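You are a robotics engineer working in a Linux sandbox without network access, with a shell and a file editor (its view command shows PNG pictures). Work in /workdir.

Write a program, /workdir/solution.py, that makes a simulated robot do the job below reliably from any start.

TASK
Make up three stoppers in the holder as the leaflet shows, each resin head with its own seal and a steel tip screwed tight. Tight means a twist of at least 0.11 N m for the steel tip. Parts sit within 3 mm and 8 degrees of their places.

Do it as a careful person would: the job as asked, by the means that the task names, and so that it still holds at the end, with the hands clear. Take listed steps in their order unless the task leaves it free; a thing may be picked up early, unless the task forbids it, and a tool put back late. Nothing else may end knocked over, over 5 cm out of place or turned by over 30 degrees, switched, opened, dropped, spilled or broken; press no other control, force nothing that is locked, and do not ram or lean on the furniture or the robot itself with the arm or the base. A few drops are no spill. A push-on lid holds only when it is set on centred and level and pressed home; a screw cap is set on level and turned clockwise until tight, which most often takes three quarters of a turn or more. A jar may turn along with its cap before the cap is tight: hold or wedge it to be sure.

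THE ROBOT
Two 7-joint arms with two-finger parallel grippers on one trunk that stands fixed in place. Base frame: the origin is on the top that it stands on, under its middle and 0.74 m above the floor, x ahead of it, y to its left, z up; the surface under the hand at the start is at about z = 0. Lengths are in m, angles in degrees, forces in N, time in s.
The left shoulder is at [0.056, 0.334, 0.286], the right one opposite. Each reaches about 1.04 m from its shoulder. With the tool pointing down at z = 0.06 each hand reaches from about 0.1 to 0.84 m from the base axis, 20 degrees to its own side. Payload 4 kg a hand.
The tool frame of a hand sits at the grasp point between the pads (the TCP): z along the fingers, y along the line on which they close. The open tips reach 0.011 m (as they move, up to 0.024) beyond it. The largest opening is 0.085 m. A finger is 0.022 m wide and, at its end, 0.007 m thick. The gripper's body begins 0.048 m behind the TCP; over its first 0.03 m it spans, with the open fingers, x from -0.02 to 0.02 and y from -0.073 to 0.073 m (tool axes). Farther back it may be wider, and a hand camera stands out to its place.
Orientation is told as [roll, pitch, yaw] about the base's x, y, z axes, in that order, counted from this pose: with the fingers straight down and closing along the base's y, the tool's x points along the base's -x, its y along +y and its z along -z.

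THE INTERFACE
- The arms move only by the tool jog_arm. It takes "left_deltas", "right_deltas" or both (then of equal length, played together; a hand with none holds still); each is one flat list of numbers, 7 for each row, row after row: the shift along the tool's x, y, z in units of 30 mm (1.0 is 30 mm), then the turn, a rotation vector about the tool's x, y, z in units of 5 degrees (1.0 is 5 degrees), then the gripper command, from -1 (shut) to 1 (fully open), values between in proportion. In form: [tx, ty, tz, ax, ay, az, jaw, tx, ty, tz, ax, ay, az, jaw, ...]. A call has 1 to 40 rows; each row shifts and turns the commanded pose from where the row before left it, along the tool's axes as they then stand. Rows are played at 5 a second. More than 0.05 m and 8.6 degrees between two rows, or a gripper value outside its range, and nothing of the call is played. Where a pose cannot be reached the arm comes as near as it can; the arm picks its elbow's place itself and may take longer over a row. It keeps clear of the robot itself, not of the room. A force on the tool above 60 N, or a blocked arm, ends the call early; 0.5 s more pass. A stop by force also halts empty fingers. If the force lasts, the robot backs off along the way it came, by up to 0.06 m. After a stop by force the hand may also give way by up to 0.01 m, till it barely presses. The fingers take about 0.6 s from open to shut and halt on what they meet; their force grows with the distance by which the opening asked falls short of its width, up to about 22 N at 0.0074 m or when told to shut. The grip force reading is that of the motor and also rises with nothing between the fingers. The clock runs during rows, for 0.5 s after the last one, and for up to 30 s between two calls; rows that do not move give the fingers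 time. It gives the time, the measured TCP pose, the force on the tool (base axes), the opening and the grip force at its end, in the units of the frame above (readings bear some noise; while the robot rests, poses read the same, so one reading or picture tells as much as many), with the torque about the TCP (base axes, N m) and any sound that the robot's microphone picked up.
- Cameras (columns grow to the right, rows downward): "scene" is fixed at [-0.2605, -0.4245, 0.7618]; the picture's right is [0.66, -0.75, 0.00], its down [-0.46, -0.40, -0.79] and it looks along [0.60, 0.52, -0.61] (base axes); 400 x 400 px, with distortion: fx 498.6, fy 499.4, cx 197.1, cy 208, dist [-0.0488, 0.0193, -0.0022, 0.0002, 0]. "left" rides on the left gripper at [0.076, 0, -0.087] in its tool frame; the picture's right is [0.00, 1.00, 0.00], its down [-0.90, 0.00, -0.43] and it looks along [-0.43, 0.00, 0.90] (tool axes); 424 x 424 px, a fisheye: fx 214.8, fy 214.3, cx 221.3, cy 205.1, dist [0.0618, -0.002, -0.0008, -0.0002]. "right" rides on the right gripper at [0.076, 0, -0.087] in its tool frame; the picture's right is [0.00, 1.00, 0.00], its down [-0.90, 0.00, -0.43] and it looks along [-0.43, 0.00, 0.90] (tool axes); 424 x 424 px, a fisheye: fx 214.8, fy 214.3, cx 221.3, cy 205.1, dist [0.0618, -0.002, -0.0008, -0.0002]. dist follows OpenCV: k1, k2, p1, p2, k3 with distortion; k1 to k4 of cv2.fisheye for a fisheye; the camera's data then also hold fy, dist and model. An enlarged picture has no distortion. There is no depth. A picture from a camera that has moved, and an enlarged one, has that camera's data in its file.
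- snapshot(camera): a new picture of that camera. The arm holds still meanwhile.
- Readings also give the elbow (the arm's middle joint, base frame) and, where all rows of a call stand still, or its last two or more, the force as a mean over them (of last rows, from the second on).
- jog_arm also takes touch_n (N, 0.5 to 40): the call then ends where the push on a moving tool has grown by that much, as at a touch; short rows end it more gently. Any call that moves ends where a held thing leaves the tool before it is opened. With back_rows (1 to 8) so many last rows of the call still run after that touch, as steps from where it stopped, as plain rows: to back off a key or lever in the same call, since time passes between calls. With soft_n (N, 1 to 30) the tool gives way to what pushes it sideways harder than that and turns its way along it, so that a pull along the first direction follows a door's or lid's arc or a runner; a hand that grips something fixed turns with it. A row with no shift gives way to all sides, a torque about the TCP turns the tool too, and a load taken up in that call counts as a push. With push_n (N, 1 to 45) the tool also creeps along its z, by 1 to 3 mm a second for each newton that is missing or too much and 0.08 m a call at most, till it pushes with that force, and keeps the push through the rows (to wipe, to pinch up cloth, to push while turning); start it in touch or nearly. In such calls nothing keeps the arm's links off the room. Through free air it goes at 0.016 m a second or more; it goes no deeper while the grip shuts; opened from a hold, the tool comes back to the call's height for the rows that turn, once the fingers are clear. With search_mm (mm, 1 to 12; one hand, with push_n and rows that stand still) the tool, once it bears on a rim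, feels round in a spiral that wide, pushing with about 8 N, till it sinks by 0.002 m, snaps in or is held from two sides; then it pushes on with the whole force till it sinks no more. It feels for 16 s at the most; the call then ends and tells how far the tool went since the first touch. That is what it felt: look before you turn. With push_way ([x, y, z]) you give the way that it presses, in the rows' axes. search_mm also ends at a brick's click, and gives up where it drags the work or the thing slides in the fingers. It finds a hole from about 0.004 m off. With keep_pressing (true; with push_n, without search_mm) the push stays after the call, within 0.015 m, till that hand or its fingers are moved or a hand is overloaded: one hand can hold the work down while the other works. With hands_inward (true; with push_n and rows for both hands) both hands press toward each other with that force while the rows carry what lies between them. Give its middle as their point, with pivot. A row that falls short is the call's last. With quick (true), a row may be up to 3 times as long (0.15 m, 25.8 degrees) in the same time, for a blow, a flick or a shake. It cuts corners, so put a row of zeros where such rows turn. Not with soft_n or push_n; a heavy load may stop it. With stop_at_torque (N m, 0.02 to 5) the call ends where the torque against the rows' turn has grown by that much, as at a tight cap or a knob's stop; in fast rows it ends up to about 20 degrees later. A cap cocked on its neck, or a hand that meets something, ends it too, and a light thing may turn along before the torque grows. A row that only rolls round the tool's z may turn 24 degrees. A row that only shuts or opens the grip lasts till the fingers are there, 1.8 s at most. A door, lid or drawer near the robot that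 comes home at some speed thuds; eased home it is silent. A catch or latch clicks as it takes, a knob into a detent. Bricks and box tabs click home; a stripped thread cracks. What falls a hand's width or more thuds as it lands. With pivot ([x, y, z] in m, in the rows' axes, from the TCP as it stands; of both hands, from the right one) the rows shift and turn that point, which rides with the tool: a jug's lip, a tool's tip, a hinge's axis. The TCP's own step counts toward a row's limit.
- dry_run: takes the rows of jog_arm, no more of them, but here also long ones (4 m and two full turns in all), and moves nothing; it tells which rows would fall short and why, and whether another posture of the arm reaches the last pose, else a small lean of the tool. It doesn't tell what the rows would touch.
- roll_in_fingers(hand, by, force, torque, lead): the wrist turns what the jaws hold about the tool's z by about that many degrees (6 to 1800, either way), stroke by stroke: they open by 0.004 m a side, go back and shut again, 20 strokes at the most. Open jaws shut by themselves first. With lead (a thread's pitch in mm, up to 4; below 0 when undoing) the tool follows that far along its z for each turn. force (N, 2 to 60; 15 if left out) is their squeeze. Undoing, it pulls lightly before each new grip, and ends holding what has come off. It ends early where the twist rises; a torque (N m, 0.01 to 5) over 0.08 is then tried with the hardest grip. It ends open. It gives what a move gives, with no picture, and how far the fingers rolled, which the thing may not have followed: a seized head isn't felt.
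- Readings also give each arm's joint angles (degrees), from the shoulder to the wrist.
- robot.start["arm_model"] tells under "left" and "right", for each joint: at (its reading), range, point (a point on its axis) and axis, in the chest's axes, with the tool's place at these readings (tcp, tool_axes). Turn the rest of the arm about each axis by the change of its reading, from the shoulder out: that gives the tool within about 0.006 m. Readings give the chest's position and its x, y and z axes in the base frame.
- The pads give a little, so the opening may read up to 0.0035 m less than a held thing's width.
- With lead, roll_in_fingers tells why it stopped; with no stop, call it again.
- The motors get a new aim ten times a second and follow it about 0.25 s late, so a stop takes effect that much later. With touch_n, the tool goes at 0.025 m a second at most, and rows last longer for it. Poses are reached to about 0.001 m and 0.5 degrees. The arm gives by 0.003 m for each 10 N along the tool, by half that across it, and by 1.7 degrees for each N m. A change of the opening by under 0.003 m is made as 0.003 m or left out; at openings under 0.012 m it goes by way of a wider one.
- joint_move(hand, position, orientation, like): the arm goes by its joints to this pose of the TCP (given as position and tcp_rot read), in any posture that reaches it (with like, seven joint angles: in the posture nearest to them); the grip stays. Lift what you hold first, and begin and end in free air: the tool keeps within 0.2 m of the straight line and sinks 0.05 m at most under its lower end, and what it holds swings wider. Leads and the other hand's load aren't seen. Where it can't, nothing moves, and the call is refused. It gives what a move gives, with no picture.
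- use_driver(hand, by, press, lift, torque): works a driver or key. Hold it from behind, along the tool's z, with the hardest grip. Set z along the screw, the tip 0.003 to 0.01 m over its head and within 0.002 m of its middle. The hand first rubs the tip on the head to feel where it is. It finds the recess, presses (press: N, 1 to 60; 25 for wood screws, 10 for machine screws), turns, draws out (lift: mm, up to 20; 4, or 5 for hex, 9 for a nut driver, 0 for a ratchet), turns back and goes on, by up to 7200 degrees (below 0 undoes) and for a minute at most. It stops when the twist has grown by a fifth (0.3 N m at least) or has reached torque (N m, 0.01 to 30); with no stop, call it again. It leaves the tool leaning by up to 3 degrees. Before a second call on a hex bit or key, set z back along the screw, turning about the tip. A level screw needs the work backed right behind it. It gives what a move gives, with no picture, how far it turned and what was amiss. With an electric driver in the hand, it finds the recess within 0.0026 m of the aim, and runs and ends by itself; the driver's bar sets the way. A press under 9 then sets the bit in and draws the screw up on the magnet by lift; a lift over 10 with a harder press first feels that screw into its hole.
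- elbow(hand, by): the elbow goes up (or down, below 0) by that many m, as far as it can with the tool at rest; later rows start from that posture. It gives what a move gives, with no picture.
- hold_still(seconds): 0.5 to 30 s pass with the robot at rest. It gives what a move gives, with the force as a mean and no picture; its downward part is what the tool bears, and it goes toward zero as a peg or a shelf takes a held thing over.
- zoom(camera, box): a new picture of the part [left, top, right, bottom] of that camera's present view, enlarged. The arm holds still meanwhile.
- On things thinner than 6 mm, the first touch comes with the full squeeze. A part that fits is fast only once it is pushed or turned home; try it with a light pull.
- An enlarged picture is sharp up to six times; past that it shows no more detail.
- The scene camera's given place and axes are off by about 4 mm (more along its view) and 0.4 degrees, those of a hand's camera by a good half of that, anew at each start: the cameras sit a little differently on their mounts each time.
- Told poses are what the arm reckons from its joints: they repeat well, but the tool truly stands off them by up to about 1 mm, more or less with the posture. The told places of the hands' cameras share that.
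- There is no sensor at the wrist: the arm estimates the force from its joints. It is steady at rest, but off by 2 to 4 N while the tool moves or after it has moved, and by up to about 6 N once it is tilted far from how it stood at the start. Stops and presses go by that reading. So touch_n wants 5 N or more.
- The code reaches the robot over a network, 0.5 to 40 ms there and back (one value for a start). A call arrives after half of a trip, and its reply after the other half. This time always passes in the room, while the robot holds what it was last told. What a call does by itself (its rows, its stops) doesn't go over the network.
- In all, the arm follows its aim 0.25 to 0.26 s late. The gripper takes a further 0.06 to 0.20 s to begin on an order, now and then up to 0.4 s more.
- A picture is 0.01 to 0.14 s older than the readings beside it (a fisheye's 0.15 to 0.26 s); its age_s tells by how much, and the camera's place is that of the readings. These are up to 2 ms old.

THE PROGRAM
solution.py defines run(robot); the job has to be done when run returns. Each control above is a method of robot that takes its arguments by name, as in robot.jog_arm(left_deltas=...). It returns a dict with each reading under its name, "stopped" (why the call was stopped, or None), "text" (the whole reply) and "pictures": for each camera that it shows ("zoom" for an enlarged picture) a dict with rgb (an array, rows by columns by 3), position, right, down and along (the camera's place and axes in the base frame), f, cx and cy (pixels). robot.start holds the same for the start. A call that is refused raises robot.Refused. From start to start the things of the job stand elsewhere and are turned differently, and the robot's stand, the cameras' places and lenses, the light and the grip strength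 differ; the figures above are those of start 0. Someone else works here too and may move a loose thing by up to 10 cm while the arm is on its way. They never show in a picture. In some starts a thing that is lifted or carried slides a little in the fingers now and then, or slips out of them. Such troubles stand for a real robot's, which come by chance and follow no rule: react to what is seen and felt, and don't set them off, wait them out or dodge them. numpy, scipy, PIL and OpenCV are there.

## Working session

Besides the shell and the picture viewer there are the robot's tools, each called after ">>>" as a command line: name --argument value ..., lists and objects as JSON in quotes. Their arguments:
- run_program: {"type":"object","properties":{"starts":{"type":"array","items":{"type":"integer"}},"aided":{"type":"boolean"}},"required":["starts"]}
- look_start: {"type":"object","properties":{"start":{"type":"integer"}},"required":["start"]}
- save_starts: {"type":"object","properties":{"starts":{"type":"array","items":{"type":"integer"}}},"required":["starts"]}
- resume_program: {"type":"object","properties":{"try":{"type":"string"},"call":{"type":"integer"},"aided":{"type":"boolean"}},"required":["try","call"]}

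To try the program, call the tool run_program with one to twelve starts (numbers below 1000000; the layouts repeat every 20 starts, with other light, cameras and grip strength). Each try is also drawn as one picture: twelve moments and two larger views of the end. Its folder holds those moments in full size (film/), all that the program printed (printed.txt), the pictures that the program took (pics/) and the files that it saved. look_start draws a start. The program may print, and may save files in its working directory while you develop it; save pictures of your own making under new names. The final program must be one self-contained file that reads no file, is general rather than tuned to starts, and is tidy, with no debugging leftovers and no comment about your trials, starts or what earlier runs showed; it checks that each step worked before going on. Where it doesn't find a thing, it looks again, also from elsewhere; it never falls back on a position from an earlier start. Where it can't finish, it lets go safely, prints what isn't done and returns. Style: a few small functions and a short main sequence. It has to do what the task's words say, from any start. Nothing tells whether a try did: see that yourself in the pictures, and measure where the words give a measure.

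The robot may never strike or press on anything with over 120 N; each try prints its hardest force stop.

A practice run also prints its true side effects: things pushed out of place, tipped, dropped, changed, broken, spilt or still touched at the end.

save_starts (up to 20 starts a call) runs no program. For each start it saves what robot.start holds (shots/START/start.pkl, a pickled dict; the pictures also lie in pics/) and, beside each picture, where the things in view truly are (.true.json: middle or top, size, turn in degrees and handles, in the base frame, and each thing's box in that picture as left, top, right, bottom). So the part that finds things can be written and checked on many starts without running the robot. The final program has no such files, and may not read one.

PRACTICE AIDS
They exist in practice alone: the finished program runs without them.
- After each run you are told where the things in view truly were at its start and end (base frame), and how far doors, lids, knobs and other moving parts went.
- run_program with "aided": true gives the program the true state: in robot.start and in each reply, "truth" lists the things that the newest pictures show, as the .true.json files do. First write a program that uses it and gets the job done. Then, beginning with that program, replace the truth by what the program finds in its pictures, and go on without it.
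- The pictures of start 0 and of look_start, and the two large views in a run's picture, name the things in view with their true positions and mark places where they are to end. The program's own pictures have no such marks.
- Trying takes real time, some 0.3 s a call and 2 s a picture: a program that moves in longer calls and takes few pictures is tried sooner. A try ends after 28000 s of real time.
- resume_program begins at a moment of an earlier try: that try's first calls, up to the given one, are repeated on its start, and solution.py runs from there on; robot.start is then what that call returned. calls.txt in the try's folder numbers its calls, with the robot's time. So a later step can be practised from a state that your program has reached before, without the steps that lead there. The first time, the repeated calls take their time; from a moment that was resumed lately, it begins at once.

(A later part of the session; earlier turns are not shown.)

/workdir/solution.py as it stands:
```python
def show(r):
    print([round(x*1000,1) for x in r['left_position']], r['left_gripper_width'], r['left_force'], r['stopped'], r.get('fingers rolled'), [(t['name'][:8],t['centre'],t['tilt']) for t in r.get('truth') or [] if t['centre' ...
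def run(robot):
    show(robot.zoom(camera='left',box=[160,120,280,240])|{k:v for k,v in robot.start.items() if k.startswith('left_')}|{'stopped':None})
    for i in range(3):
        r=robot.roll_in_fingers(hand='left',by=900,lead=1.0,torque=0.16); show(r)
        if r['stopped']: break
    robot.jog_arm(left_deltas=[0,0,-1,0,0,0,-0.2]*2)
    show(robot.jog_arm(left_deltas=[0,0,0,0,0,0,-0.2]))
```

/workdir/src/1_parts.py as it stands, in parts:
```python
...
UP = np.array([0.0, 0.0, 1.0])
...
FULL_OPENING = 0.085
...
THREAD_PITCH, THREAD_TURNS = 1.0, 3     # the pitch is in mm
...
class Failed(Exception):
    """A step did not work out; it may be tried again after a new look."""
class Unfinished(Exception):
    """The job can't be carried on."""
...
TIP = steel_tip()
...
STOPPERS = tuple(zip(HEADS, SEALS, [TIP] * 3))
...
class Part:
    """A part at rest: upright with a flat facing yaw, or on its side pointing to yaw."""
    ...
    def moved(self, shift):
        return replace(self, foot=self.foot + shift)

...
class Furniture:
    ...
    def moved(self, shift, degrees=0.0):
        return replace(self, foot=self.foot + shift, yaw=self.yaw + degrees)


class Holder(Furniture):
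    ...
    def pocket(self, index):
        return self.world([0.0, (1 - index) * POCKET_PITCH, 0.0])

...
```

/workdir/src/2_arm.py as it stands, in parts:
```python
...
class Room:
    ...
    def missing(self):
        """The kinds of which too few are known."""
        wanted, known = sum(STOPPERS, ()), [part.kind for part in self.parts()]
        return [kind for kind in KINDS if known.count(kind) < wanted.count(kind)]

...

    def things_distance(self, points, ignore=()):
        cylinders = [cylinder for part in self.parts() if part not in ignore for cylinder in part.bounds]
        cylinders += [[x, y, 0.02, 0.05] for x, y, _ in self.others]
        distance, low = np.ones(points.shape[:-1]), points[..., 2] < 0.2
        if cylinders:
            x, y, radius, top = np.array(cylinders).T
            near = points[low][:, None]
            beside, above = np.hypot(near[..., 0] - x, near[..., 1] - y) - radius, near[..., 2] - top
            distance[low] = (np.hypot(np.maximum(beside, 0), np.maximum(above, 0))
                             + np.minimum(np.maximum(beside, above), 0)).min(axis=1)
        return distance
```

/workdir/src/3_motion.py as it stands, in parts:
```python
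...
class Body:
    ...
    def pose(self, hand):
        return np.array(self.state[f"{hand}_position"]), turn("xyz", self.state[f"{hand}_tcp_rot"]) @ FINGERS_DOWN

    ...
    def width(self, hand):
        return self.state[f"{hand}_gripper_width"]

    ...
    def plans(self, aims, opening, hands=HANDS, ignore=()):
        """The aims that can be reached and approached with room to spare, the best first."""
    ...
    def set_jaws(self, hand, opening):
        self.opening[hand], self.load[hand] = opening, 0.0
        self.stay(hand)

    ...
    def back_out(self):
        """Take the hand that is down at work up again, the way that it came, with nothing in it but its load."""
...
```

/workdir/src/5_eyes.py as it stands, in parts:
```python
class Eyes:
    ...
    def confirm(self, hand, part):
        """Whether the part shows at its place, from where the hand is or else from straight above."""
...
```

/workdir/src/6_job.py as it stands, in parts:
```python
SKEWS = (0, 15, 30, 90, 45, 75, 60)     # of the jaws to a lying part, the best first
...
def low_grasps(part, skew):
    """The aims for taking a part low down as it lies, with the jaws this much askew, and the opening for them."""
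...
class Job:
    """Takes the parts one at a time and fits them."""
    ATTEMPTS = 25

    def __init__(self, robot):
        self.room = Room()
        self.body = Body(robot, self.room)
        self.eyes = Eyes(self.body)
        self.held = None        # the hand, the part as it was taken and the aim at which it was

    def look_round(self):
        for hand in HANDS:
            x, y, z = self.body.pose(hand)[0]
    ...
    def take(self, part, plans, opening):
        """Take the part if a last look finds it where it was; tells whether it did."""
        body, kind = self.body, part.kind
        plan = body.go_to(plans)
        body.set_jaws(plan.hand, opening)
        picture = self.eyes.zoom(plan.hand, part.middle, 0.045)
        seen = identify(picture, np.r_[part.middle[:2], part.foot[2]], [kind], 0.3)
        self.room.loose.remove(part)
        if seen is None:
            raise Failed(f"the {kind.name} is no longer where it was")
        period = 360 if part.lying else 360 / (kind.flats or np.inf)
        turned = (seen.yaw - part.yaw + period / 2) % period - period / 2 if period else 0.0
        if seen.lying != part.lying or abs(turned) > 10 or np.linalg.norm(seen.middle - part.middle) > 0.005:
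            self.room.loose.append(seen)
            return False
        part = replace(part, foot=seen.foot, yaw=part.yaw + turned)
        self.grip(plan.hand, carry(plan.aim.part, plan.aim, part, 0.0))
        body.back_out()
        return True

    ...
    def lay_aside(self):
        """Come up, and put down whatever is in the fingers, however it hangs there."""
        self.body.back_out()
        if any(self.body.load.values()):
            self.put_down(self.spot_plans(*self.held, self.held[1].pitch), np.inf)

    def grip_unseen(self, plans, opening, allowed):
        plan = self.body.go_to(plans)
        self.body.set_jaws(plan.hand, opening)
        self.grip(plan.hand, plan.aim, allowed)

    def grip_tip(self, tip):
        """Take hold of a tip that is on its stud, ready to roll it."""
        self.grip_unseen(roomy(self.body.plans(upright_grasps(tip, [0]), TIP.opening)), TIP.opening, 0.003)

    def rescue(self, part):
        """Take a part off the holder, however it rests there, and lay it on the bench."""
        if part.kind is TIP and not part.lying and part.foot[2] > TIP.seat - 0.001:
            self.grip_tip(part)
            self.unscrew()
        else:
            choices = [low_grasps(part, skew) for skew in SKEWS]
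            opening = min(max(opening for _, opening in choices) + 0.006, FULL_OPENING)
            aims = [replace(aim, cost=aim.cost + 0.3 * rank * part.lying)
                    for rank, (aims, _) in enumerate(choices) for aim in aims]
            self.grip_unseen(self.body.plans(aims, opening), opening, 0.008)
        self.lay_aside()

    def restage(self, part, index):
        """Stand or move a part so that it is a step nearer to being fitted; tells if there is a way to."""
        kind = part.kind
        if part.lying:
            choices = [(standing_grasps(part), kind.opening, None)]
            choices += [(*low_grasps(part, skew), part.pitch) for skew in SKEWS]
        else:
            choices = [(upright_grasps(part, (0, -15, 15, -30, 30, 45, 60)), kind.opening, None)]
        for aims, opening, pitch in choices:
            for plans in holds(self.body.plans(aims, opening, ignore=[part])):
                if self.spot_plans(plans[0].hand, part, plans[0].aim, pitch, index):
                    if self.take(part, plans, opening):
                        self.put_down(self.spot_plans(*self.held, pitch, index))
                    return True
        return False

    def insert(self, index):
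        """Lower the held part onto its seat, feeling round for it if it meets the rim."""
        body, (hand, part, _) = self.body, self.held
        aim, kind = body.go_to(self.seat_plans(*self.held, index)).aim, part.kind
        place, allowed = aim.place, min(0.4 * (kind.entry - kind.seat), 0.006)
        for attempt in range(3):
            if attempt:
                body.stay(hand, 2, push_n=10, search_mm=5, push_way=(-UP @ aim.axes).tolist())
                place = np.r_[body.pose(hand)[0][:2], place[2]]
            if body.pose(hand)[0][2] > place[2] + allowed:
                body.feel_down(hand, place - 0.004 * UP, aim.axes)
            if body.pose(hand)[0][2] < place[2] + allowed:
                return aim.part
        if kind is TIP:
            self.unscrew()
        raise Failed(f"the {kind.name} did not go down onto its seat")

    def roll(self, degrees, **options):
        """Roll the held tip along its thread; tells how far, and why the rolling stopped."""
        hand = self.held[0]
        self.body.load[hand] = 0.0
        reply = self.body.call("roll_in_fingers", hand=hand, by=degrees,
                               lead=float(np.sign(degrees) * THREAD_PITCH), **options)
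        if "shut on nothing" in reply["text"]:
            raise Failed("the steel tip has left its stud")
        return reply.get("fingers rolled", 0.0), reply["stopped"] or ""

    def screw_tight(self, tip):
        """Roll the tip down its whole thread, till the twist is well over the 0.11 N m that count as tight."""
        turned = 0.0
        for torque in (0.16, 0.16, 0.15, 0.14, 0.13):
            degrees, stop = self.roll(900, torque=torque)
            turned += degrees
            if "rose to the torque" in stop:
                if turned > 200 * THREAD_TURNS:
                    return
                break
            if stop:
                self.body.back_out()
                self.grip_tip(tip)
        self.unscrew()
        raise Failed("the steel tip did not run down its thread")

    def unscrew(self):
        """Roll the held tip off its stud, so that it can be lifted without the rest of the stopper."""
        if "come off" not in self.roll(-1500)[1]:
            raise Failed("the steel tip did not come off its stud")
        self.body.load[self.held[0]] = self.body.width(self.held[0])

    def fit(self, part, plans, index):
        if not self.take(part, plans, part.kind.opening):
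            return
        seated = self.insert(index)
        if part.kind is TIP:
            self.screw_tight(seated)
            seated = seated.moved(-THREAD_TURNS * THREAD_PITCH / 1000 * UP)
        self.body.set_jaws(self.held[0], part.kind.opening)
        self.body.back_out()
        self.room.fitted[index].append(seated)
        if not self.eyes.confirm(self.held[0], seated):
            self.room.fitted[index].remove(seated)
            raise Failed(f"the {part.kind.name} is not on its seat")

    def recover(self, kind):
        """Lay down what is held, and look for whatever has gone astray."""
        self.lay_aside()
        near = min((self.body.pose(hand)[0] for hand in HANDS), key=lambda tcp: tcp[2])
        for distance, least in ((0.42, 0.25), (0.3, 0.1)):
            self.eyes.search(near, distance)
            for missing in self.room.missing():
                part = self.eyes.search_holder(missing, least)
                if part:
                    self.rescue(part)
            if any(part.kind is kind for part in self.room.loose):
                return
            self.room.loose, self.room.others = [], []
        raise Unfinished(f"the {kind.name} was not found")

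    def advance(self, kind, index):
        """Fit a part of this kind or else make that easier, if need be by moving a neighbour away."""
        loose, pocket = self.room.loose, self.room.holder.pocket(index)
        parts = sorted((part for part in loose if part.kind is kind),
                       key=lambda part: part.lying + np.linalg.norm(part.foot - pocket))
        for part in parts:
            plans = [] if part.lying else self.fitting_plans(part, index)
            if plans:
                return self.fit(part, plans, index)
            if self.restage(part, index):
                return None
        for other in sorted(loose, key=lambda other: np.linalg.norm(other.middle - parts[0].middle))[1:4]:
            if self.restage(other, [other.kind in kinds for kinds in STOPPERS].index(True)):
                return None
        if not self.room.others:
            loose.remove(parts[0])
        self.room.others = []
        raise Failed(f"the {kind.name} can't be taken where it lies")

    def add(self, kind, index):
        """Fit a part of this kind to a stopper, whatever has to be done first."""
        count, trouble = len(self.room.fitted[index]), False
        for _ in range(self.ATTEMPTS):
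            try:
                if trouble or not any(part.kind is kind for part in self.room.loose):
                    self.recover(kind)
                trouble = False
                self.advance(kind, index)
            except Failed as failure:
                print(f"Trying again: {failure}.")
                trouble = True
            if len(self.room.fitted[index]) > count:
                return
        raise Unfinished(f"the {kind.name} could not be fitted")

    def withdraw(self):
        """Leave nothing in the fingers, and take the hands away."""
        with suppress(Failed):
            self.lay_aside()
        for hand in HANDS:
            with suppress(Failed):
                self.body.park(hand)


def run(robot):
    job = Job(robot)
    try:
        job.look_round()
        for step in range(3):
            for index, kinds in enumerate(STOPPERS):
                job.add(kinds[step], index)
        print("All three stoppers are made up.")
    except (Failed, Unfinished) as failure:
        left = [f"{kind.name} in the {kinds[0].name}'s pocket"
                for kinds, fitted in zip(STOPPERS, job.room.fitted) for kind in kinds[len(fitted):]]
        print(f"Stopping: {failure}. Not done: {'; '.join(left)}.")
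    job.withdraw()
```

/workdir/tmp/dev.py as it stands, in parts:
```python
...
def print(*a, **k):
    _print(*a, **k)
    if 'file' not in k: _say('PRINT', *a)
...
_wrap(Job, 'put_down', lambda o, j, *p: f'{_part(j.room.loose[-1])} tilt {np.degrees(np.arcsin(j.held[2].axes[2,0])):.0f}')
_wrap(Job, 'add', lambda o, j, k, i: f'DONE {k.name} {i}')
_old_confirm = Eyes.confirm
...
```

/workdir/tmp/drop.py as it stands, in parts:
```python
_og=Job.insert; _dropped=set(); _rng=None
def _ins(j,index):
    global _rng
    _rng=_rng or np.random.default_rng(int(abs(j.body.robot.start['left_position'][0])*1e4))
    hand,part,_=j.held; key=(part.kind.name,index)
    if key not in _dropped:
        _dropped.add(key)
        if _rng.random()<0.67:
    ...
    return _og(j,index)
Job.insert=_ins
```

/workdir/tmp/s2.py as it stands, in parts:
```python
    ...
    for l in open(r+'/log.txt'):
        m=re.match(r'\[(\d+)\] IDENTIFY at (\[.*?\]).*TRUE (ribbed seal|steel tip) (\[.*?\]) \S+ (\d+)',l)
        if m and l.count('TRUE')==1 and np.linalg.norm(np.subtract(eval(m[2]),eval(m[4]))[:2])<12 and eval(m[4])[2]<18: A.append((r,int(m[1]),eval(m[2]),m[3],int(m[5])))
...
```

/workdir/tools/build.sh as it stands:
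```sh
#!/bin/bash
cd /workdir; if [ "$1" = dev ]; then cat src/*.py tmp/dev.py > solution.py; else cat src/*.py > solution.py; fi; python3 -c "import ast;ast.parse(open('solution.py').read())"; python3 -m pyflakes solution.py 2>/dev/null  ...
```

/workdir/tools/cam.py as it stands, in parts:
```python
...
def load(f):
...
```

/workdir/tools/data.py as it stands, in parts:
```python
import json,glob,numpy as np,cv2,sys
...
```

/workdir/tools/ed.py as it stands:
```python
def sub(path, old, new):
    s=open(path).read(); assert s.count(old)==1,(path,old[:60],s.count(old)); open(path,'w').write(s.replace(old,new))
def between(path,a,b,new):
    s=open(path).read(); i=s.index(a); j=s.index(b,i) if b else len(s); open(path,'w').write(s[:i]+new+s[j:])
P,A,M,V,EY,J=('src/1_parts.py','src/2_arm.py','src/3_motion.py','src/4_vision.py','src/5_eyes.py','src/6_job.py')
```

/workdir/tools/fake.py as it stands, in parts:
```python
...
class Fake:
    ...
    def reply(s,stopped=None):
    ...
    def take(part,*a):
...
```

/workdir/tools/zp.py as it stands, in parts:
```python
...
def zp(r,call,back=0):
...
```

```bash
cd /workdir && cat > tmp/e10.py <<'EOF'
import sys; sys.path.insert(0,'tools')
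from ed import *
sub(J,'''    ATTEMPTS = 25
''','''    ATTEMPTS = 30
''')
sub(J,'''        self.held = None        # the hand, the part as it was taken and the aim at which it was
''','''        self.held = None        # the hand, the part as it was taken and the aim at which it was
        self.doubts = 0         # how often in a row a part was not resting as expected
        self.turned = 0.0       # how far the tip in work has been rolled down its thread
''')
sub(J,'''            self.room.loose.append(seen)
            return False
        part = replace(part, foot=seen.foot, yaw=part.yaw + turned)
''','''            self.doubts = (self.doubts + 1) % 3
            (self.room.loose.append if self.doubts else self.move_aside)(seen)
            return False
        self.doubts, part = 0, replace(part, foot=seen.foot, yaw=part.yaw + turned)
''')
between(J,'    def rescue(self, part):','    def restage(','''    def move_aside(self, part):
        """Take a part with the fingers wide open, however it rests, and lay it on a free spot."""
        choices = [low_grasps(part, skew) for skew in SKEWS]
        opening = min(max(opening for _, opening in choices) + 0.006, FULL_OPENING)
        aims = [replace(aim, cost=aim.cost + 0.3 * rank * part.lying)
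                for rank, (aims, _) in enumerate(choices) for aim in aims]
        self.grip_unseen(self.body.plans(aims, opening), opening, 0.008)
        self.lay_aside()

''')
sub(J,'''        if kind is TIP:
            self.unscrew()
        raise Failed(f"the {kind.name} did not go down onto its seat")
''','''        if kind is TIP:
            return aim.part     # it may only have slid in the fingers; the rolling will tell
        raise Failed(f"the {kind.name} did not go down onto its seat")
''')
sub(J,'''        if "shut on nothing" in reply["text"]:
            raise Failed("the steel tip has left its stud")
        return reply.get("fingers rolled", 0.0), reply["stopped"] or ""
''','''        if "shut on nothing" in reply["text"]:
            raise Failed("the steel tip has left its stud")
        self.turned = max(self.turned + reply.get("fingers rolled", 0.0), 0.0)
        return reply["stopped"] or ""
''')
between(J,'    def screw_tight(','    def recover(','''    def screw_tight(self, tip):
        """Roll the tip down its whole thread, till the twist is well over the 0.11 N m that count as tight."""
        for torque in (0.16, 0.16, 0.15, 0.14, 0.13):
            stop = self.roll(900, torque=torque)
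            if "rose to the torque" in stop:
                if self.turned > 200 * THREAD_TURNS:
                    return tip.moved(-THREAD_TURNS * THREAD_PITCH / 1000 * UP)
                break
            if stop:
                self.body.back_out()
                self.grip_tip(tip)
        if "come off" in self.roll(-1500):
            self.body.load[self.held[0]] = self.body.width(self.held[0])
        raise Failed("the steel tip did not run down its thread")

    def finish(self, part, index):
        """Screw the seated part tight if it is a tip, let go of it, and see that it is in place."""
        if part.kind is TIP:
            part = self.screw_tight(part)
        self.body.set_jaws(self.held[0], part.kind.opening)
        self.body.back_out()
        self.room.fitted[index].append(part)
        if not self.eyes.confirm(self.held[0], part):
            self.room.fitted[index].remove(part)
            raise Failed(f"the {part.kind.name} is not on its seat")

    def rescue(self, part):
        """Take a part off the holder; but a tip on a stud would take its stopper along, so that is screwed tight."""
        holder = self.room.holder
        if part.kind is not TIP or part.lying or part.foot[2] < TIP.seat - 0.001:
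            return self.move_aside(part)
        index = min(range(3), key=lambda index: np.linalg.norm(holder.pocket(index) - part.foot))
        tip = Part(TIP, holder.pocket(index) + TIP.seat * UP)
        self.grip_tip(tip)
        return self.finish(tip, index)

''')
sub(J,'''            if any(part.kind is kind for part in self.room.loose):
                return
            self.room.loose,''','''            if self.room.loose_parts(kind) or kind not in self.room.missing():
                return
            self.room.loose,''')
sub(J,'''        parts = sorted((part for part in loose if part.kind is kind),
                       key=lambda part: part.lying + np.linalg.norm(part.foot - pocket))
''','''        parts = sorted(self.room.loose_parts(kind), key=lambda part: part.lying + np.linalg.norm(part.foot - pocket))
''')
sub(J,'''            if plans:
                return self.fit(part, plans, index)
            if self.restage(part, index):
                return None
''','''            if plans and self.take(part, plans, kind.opening):
                self.turned = 0.0
                self.finish(self.insert(index), index)
            if plans or self.restage(part, index):
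                return
''')
sub(J,'''.index(True)):
                return None
''','''.index(True)):
                return
''')
between(J,'    def add(self, kind','    def withdraw(','''    def add(self, step, index):
        """Give a stopper the part that this step asks for, whatever has to be done first."""
        kind, trouble = STOPPERS[index][step], False
        for _ in range(self.ATTEMPTS):
            try:
                if len(self.room.fitted[index]) > step:
                    return
                if trouble or not self.room.loose_parts(kind):
                    self.recover(kind)
                else:
                    self.advance(kind, index)
                trouble = False
            except Failed as failure:
                print(f"Trying again: {failure}.")
                trouble = True
        raise Unfinished(f"the {kind.name} could not be fitted")

''')
sub(J,'''            for index, kinds in enumerate(STOPPERS):
                job.add(kinds[step], index)
''','''            for index in range(len(STOPPERS)):
                job.add(step, index)
''')
sub(A,'''    def things_distance(''','''    def loose_parts(self, kind):
        return [part for part in self.loose if part.kind is kind]

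    def things_distance(''')
EOF
python3 tmp/e10.py; sed -i "s/f'DONE {k.name} {i}'/f'DONE {STOPPERS[i][k].name} {i}'/" tmp/dev.py; tools/build.sh dev; grep -n "add\b\|\.fit\b\|unscrew\|rescue" tools/fake.py | head; cat tools/fakeall.sh
```

```text
79:            for index,kinds in enumerate(STOPPERS): job.add(kinds[step],index)
#!/bin/bash
cd /workdir; export OMP_NUM_THREADS=1 OPENBLAS_NUM_THREADS=1
timeout 570 python3 tools/fake.py $1 0 1 2 3 4 5 6 7 8 9 > tmp/f1.txt 2>&1 & timeout 570 python3 tools/fake.py $1 10 11 12 13 14 15 16 17 18 19 > tmp/f2.txt 2>&1; wait; cut -c1-${W:-260} tmp/f1.txt tmp/f2.txt
```

```bash
cd /workdir && python3 - <<'EOF'
import sys; sys.path.insert(0,'tools')
from ed import *
sub(J,'''        if kind is TIP:
            return aim.part     # it may only have slid in the fingers; the rolling will tell
''','''        if kind is TIP and body.pose(hand)[0][2] < place[2] + 0.012:
            return aim.part     # it may only have slid in the fingers; the rolling will tell
''')
sub('tools/fake.py','for index,kinds in enumerate(STOPPERS): job.add(kinds[step],index)','for index in range(3): job.add(step,index)')
EOF
tools/build.sh dev; W=150 tools/fakeall.sh 1
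```

```text
0 1 ok  takes 13 calls 183 short 0 cpu 25 []
1 1 ok  takes 14 calls 205 short 0 cpu 24 []
2 1 ok  takes 13 calls 185 short 0 cpu 21 []
3 1 ok  takes 13 calls 175 short 0 cpu 22 []
4 1 ok  takes 15 calls 218 short 0 cpu 25 []
5 1 ok  takes 13 calls 174 short 1 cpu 20 []
6 1 ok  takes 12 calls 180 short 0 cpu 21 []
7 1 ok  takes 13 calls 194 short 0 cpu 22 []
8 1 ok  takes 15 calls 204 short 0 cpu 16 []
9 1 ok  takes 12 calls 160 short 0 cpu 17 []
10 1 ok  takes 13 calls 170 short 0 cpu 18 []
11 1 ok  takes 12 calls 165 short 0 cpu 18 []
12 1 ok  takes 12 calls 162 short 0 cpu 16 []
13 1 ok  takes 12 calls 187 short 0 cpu 23 []
14 1 ok  takes 14 calls 202 short 0 cpu 20 []
15 1 ok  takes 15 calls 225 short 0 cpu 24 []
16 1 ok  takes 14 calls 220 short 0 cpu 26 []
17 1 ok  takes 13 calls 194 short 0 cpu 23 []
18 1 ok  takes 14 calls 193 short 0 cpu 22 []
19 1 ok  takes 13 calls 175 short 1 cpu 18 []
```

```bash
cd /workdir && cat tools/mont.py | head -20; python3 - <<'EOF'
import sys; sys.path.insert(0,'tools')
from zp import *
ims=[]
for r,c in (('runs/024_start14',208),('runs/024_start14',219),('runs/024_start14',204)):
    p=zp(r,c-1); ims.append(cv2.resize(np.ascontiguousarray(p.rgb[...,::-1]),(420,420)))
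L=open('runs/024_start19/log.txt').read().split('\n')
cs=[int(l[1:l.index(']')]) for l in L if 'IDENTIFY' in l and 'seal' in l.split('TRUE')[0] and 'pitch 0' in l]
print(cs)
for c in cs[1:6:2]:
    p=zp('runs/024_start19',c-1); ims.append(cv2.resize(np.ascontiguousarray(p.rgb[...,::-1]),(420,420)))
while len(ims)<6: ims.append(ims[0]*0)
cv2.imwrite('tmp/m.png',np.vstack([np.hstack(ims[:3]),np.hstack(ims[3:6])]))
EOF
```

```text
import sys, cv2, numpy as np
def montage(ims, cols, size=None, labels=None):
    out=[]
    for i,im in enumerate(ims):
        if size:
            s=size/max(im.shape[:2]); im=cv2.resize(im,None,fx=s,fy=s,interpolation=cv2.INTER_CUBIC if s>1 else cv2.INTER_AREA)
        im=im.copy()
        if labels: cv2.putText(im,labels[i],(2,12),cv2.FONT_HERSHEY_SIMPLEX,0.4,(0,255,255),1)
        out.append(im)
    H=max(i.shape[0] for i in out); W=max(i.shape[1] for i in out)
    rows=(len(out)+cols-1)//cols
    M=np.zeros((rows*H,cols*W,3),np.uint8)
    for i,im in enumerate(out):
        r,c=divmod(i,cols); M[r*H:r*H+im.shape[0],c*W:c*W+im.shape[1]]=im
    return M
if __name__=='__main__':
    o,cols,size=sys.argv[1],int(sys.argv[2]),int(sys.argv[3]); fs=sys.argv[4:]
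    cv2.imwrite(o,montage([cv2.imread(f) for f in fs],cols,size,[f.replace('/pics','').replace('runs/','').replace('shots/','').replace('.png','') for f in fs]))
[761, 765, 830, 843]
```

View /workdir/tmp/m.png

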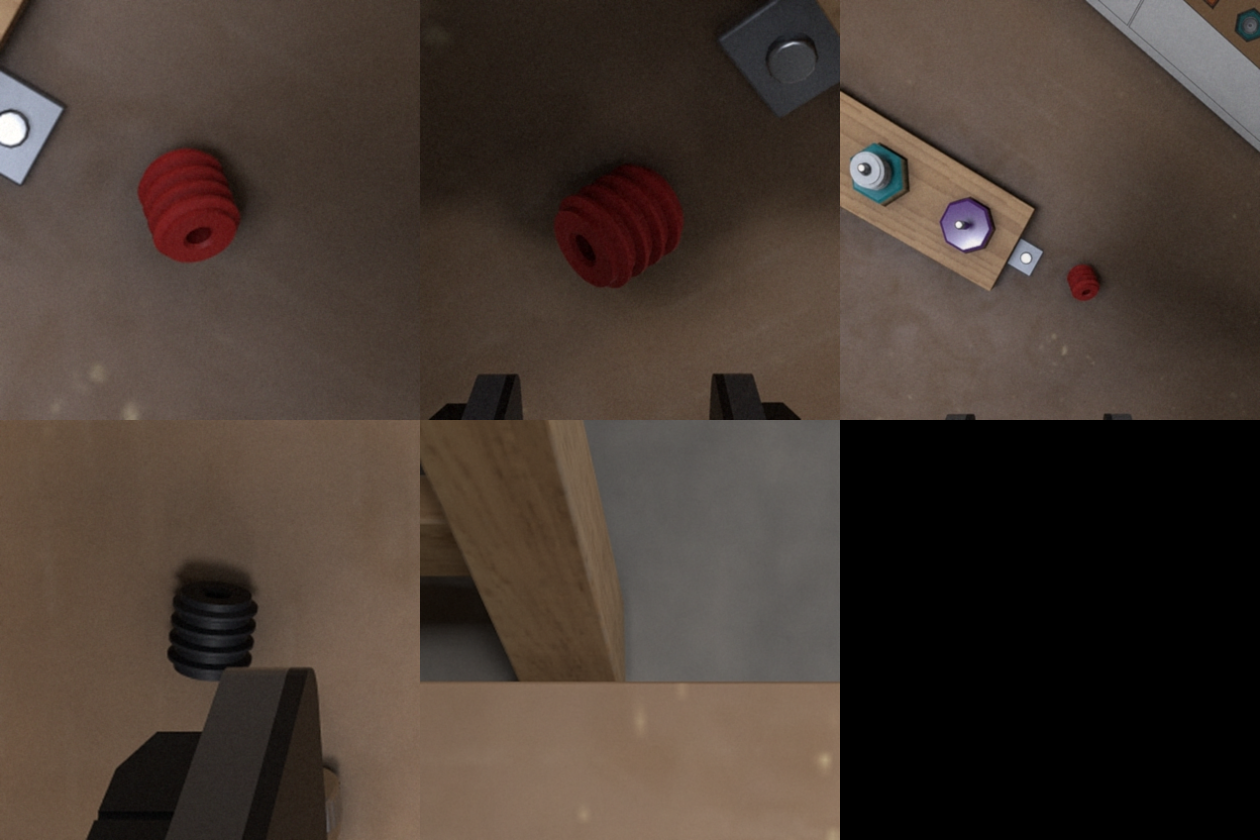

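```bash
cd /workdir && grep -n "^\[8[34][0-9]\]" runs/024_start19/log.txt | grep -v joint_move | cut -c1-200; sed -n '836,846p' runs/024_start19/calls.txt | tr '\n' ';'; grep -c REFUSED runs/024_start19/log.txt; cat runs/02[34]*/log.txt | grep IDENTIFY | grep -v "None  \|None TRUE" | grep -v TRUE | cut -c1-150
```

```text
686:[830] IDENTIFY at [-50.1, -122.6, 0.0] -> white seal [-53.1, -123.1, 11.5] yaw 6 pitch 0 score 0.60 TRUE ribbed seal [-53.0, -122.0, 11.0] 96.0 90 cpu 0.5
687:[831] IDENTIFY at [-70.1, -258.6, 0.0] -> None  cpu 0.5
688:[831] SCAN [69.9, -226.6, 0.0] 0.42 missing [] others 10 cpu 2.1
698:[842] jog_arm left  t=1393 [-43.6, -122.0, 86.1] [0, -25, -174] w 34.4 F [0.8, 1.2, -0.3]  
699:[843] IDENTIFY at [-53.1, -123.1, 0.0] -> white seal [-52.0, -123.1, 11.5] yaw 5 pitch 0 score 0.33 TRUE ribbed seal [-53.0, -122.0, 11.0] 96.0 90 cpu 0.1
700:[844] jog_arm left {'touch_n': 7} t=1398 [-42.4, -121.6, 26.2] [0, -25, -174] w 34.4 F [-1.1, 2.5, -0.5]  
701:[845] jog_arm left  t=1399 [-43.1, -122.3, 26.6] [0, -25, -175] w 21.3 F [-0.3, 2.5, 0.0]  
702:[846] jog_arm left  t=1401 [-43.9, -122.0, 85.8] [0, -25, -175] w 21.3 F [0.4, 1.7, -0.6]  
836 1382.2 s joint_move;837 1385.1 s joint_move;838 1387.5 s joint_move;839 1390.0 s joint_move;840 1392.1 s joint_move;841 1392.2 s dry_run;842 1392.9 s jog_arm;843 1392.9 s zoom;844 1397.5 s jog_arm;845 1398.7 s jog_arm;846 1400.8 s jog_arm;0
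```

```bash
cd /workdir; tools/build.sh dev && cat tmp/drop.py >> solution.py
```

```text
(no output)
```

>>> run_program --starts '[14,15,3,6]' --aided true

```text
start 14: the program ran to its end; ended at 7178 s after 3964 calls; force stops 0; side effects: none; picture: runs/026_start14/film.png
truly, at the start (base frame, m): square resin head middle [0.408, -0.066, 0.028], turned -96.0 degrees; ribbed seal middle [0.313, -0.144, 0.011], turned 12.0 degrees; six-sided resin head middle [0.423, 0.04, 0.028], turned -49.0 degrees; ribbed seal middle [0.198, -0.044, 0.011], turned -9.0 degrees; eight-sided resin head middle [0.355, 0.219, 0.028], turned 78.0 degrees; ribbed seal middle [0.292, -0.256, 0.011], turned 125.0 degrees; steel tip middle [0.238, 0.309, 0.009], turned 14.0 degrees; steel tip middle [0.293, 0.326, 0.009], turned -61.0 degrees; steel tip middle [0.131, -0.237, 0.009], turned -92.0 degrees; leaflet middle [0.599, -0.024, 0.133], turned -96.0 degrees; pouring funnel middle [0.44, 0.46, 0.027], turned 90.0 degrees; funnel block middle [0.44, 0.46, 0.01], turned -90.0 degrees; thumb nut middle [0.335, 0.42, 0.008], turned 90.0 degrees; ball stopper pattern middle [0.345, 0.495, 0.022], turned -90.0 degrees; thumb nut middle [0.265, 0.42, 0.008], turned 90.0 degrees; locating dome middle [0.475, 0.54, 0.009], turned 90.0 degrees
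truly, at the end (base frame, m): square resin head middle [0.32, 0.097, 0.043], turned -88.0 degrees; ribbed seal middle [0.32, 0.097, 0.052], turned 60.0 degrees; six-sided resin head middle [0.32, 0.025, 0.043], turned -30.0 degrees; ribbed seal middle [0.32, 0.025, 0.052], turned 7.0 degrees; eight-sided resin head middle [0.32, -0.047, 0.043], turned 45.0 degrees; ribbed seal middle [0.32, -0.048, 0.052], turned -104.0 degrees; steel tip middle [0.32, 0.097, 0.078], turned -135.0 degrees; steel tip middle [0.32, 0.025, 0.078], turned -133.0 degrees; steel tip middle [0.254, -0.172, 0.009], turned 13.0 degrees; faceted stopper pattern middle [0.265, 0.575, 0.023], turned -90.0 degrees; pointed stopper pattern middle [0.265, 0.495, 0.025], turned -90.0 degrees
Trying again: the six-sided head did not go down onto its seat.
Trying again: the part slipped in the fingers.
Trying again: the part slipped in the fingers.
Trying again: TEST DROP red seal 0.01.
Trying again: TEST DROP steel tip 0.015.
Trying again: the fingers did not close on the steel tip.
Trying again: the part slipped in the fingers.
Trying again: the part slipped in the fingers.
Trying again: the steel tip is no longer where it was.
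Trying again: the steel tip is no longer where it was.
Trying again: the steel tip is no longer where it was.
Trying again: the fingers did not close on the steel tip.
Trying again: the fingers did not close on the steel tip.
Trying again: the fingers did not close on the steel tip.
Trying again: the fingers did not close on the steel tip.
Trying again: the fingers did not close on the steel tip.
Trying again: the fingers did not close on the steel tip.
Trying again: the fingers did not close on the steel tip.
Trying again: the fingers did not close on the steel tip.
Trying again: the steel tip is no longer where it was.
Trying again: the fingers did not close on the steel tip.
Trying again: the fingers did not close on the steel tip.
Trying again: the fingers did not close on the steel tip.
Trying again: the fingers did not close on the steel tip.
Trying again: the fingers did not close on the steel tip.
Trying again: the fingers did not close on the steel tip.
Trying again: the fingers did not close on the steel tip.
Trying again: the fingers did not close on the steel tip.
Stopping: the steel tip could not be fitted. Not done: steel tip in the eight-sided head's pocket.

start 15: the program ran to its end; ended at 2109 s after 1024 calls; force stops 0; side effects: none; picture: runs/026_start15/film.png
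truly, at the start (base frame, m): square resin head middle [0.156, 0.088, 0.028], turned 95.0 degrees; ribbed seal middle [0.127, 0.006, 0.011], turned -93.0 degrees; six-sided resin head middle [0.213, 0.167, 0.028], turned -5.0 degrees; ribbed seal middle [0.131, -0.076, 0.011], turned 70.0 degrees; eight-sided resin head middle [0.382, 0.106, 0.028], turned 102.0 degrees; ribbed seal middle [0.089, -0.171, 0.011], turned 78.0 degrees; steel tip middle [0.258, -0.263, 0.009], turned 54.0 degrees; steel tip middle [0.223, 0.085, 0.009], turned 174.0 degrees; steel tip middle [0.474, 0.072, 0.009], turned 64.0 degrees; leaflet middle [0.507, -0.195, 0.133], turned -87.0 degrees; pouring funnel middle [0.39, 0.36, 0.027], turned 90.0 degrees; funnel block middle [0.39, 0.36, 0.01], turned -90.0 degrees; locating dome middle [0.425, 0.44, 0.009], turned 90.0 degrees; thumb nut middle [0.285, 0.32, 0.008], turned 90.0 degrees; ball stopper pattern middle [0.295, 0.395, 0.022], turned -90.0 degrees; locating dome middle [0.37, 0.44, 0.009], turned 90.0 degrees
truly, at the end (base frame, m): square resin head middle [0.27, -0.003, 0.043], turned 92.0 degrees; ribbed seal middle [0.27, -0.003, 0.052], turned -132.0 degrees; six-sided resin head middle [0.27, -0.074, 0.043], turned -30.0 degrees; ribbed seal middle [0.27, -0.074, 0.052], turned -178.0 degrees; eight-sided resin head middle [0.27, -0.147, 0.043], turned 44.0 degrees; ribbed seal middle [0.271, -0.147, 0.052], turned 171.0 degrees; steel tip middle [0.27, -0.074, 0.078], turned 73.0 degrees; steel tip middle [0.27, -0.003, 0.078], turned 171.0 degrees; steel tip middle [0.27, -0.147, 0.078], turned -162.0 degrees; faceted stopper pattern middle [0.215, 0.475, 0.023], turned -90.0 degrees; pointed stopper pattern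 middle [0.215, 0.395, 0.025], turned -90.0 degrees; mould box base middle [0.27, 0.695, 0.049], turned -90.0 degrees
Trying again: TEST DROP eight-sided head 0.005.
Trying again: TEST DROP black seal 0.015.
Trying again: TEST DROP white seal 0.015.
Trying again: TEST DROP red seal 0.015.
Trying again: TEST DROP steel tip 0.01.
Trying again: TEST DROP steel tip 0.0.
Trying again: TEST DROP steel tip 0.0.
All three stoppers are made up.

start 3: the program ran to its end; ended at 1365 s after 791 calls; force stops 0; side effects: none; picture: runs/026_start3/film.png
truly, at the start (base frame, m): square resin head middle [0.233, 0.134, 0.028], turned 2.0 degrees; ribbed seal middle [0.394, 0.114, 0.011], turned 6.0 degrees; six-sided resin head middle [0.209, 0.023, 0.028], turned -8.0 degrees; ribbed seal middle [0.452, -0.039, 0.011], turned -92.0 degrees; eight-sided resin head middle [0.428, 0.182, 0.028], turned -9.0 degrees; ribbed seal middle [0.357, -0.142, 0.011], turned -167.0 degrees; steel tip middle [0.462, 0.037, 0.009], turned 21.0 degrees; steel tip middle [0.277, 0.283, 0.009], turned -179.0 degrees; steel tip middle [0.247, -0.09, 0.009], turned 16.0 degrees; leaflet middle [0.618, -0.003, 0.133], turned -91.0 degrees; thumb nut middle [0.335, 0.42, 0.008], turned 90.0 degrees; pouring funnel middle [0.44, 0.46, 0.027], turned 90.0 degrees; thumb nut middle [0.265, 0.42, 0.008], turned 90.0 degrees; funnel block middle [0.44, 0.46, 0.01], turned -90.0 degrees; ball stopper pattern middle [0.345, 0.495, 0.022], turned -90.0 degrees; pointed stopper pattern middle [0.265, 0.495, 0.025], turned -90.0 degrees
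truly, at the end (base frame, m): square resin head middle [0.32, 0.097, 0.043], turned 0.0 degrees; ribbed seal middle [0.317, 0.098, 0.075], turned 23.0 degrees; six-sided resin head middle [0.32, 0.025, 0.043], turned -30.0 degrees; ribbed seal middle [0.452, -0.039, 0.011], turned -92.0 degrees; eight-sided resin head middle [0.32, -0.047, 0.043], turned 0.0 degrees; ribbed seal middle [0.357, -0.142, 0.011], turned -167.0 degrees; steel tip middle [0.462, 0.037, 0.009], turned 21.0 degrees; steel tip middle [0.277, 0.283, 0.009], turned -179.0 degrees; steel tip middle [0.2, 0.025, 0.016], turned 119.0 degrees; faceted stopper pattern middle [0.265, 0.575, 0.023], turned -90.0 degrees; pointed stopper pattern middle [0.265, 0.495, 0.025], turned -90.0 degrees
Trying again: TEST DROP six-sided head 0.015.
Trying again: TEST DROP eight-sided head 0.005.
Trying again: TEST DROP black seal 0.0.
Stopping: the black seal could not be fitted. Not done: black seal in the square head's pocket; steel tip in the square head's pocket; white seal in the six-sided head's pocket; steel tip in the six-sided head's pocket; red seal in the eight-sided head's pocket; steel tip in the eight-sided head's pocket.

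start 6: the program ran to its end; ended at 4084 s after 2479 calls; force stops 0; side effects: none; picture: runs/026_start6/film.png
truly, at the start (base frame, m): square resin head middle [0.316, 0.119, 0.028], turned -97.0 degrees; ribbed seal middle [0.217, -0.345, 0.011], turned 51.0 degrees; six-sided resin head middle [0.169, -0.174, 0.028], turned -178.0 degrees; ribbed seal middle [0.113, -0.169, 0.011], turned -34.0 degrees; eight-sided resin head middle [0.197, 0.029, 0.028], turned 6.0 degrees; ribbed seal middle [0.414, -0.091, 0.011], turned 46.0 degrees; steel tip middle [0.38, 0.09, 0.009], turned 150.0 degrees; steel tip middle [0.188, 0.14, 0.009], turned 172.0 degrees; steel tip middle [0.3, -0.281, 0.009], turned -142.0 degrees; leaflet middle [0.562, -0.098, 0.133], turned -92.0 degrees; lid middle [0.615, -0.605, 0.173], turned -115.0 degrees; pouring funnel middle [0.39, 0.31, 0.027], turned 90.0 degrees; funnel block middle [0.39, 0.31, 0.01], turned -90.0 degrees; spray can middle [0.615, -0.605, 0.089], turned -115.0 degrees; thumb nut middle [0.285, 0.27, 0.008], turned 90.0 degrees; ball stopper pattern middle [0.295, 0.345, 0.022], turned -90.0 degrees
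truly, at the end (base frame, m): square resin head middle [0.27, -0.052, 0.043], turned -90.0 degrees; ribbed seal middle [0.269, -0.052, 0.052], turned 18.0 degrees; six-sided resin head middle [0.27, -0.125, 0.043], turned -90.0 degrees; ribbed seal middle [0.208, -0.048, 0.011], turned 1.0 degrees; eight-sided resin head middle [0.27, -0.197, 0.043], turned 45.0 degrees; ribbed seal middle [0.414, -0.091, 0.011], turned 46.0 degrees; steel tip middle [0.38, 0.09, 0.009], turned 150.0 degrees; steel tip middle [0.188, 0.14, 0.009], turned 172.0 degrees; steel tip middle [0.3, -0.281, 0.009], turned -142.0 degrees; faceted stopper pattern middle [0.215, 0.425, 0.023], turned -90.0 degrees; mould box base middle [0.27, 0.645, 0.049], turned -90.0 degrees; pointed stopper pattern middle [0.215, 0.345, 0.025], turned -90.0 degrees
Trying again: TEST DROP square head 0.005.
Trying again: the six-sided head is no longer where it was.
Trying again: TEST DROP six-sided head 0.01.
Trying again: TEST DROP eight-sided head 0.01.
Trying again: TEST DROP black seal 0.0.
Trying again: the fingers did not close on the black seal.
Trying again: the fingers did not close on the black seal.
Trying again: the fingers did not close on the black seal.
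Trying again: the fingers did not close on the black seal.
Trying again: the fingers did not close on the black seal.
Trying again: the fingers did not close on the black seal.
Trying again: the fingers did not close on the black seal.
Trying again: the fingers did not close on the black seal.
Trying again: the fingers did not close on the black seal.
Trying again: TEST DROP white seal 0.01.
Trying again: the white seal is no longer where it was.
Trying again: the white seal is no longer where it was.
Trying again: the white seal is no longer where it was.
Trying again: the white seal is no longer where it was.
Trying again: the white seal is no longer where it was.
Trying again: the white seal is no longer where it was.
Trying again: the white seal is no longer where it was.
Trying again: the white seal is no longer where it was.
Trying again: the white seal is no longer where it was.
Trying again: the white seal is no longer where it was.
Trying again: the white seal is no longer where it was.
Trying again: the white seal is no longer where it was.
Trying again: the white seal is no longer where it was.
Trying again: the white seal is no longer where it was.
Stopping: the white seal could not be fitted. Not done: steel tip in the square head's pocket; white seal in the six-sided head's pocket; steel tip in the six-sided head's pocket; red seal in the eight-sided head's pocket; steel tip in the eight-sided head's pocket.
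```

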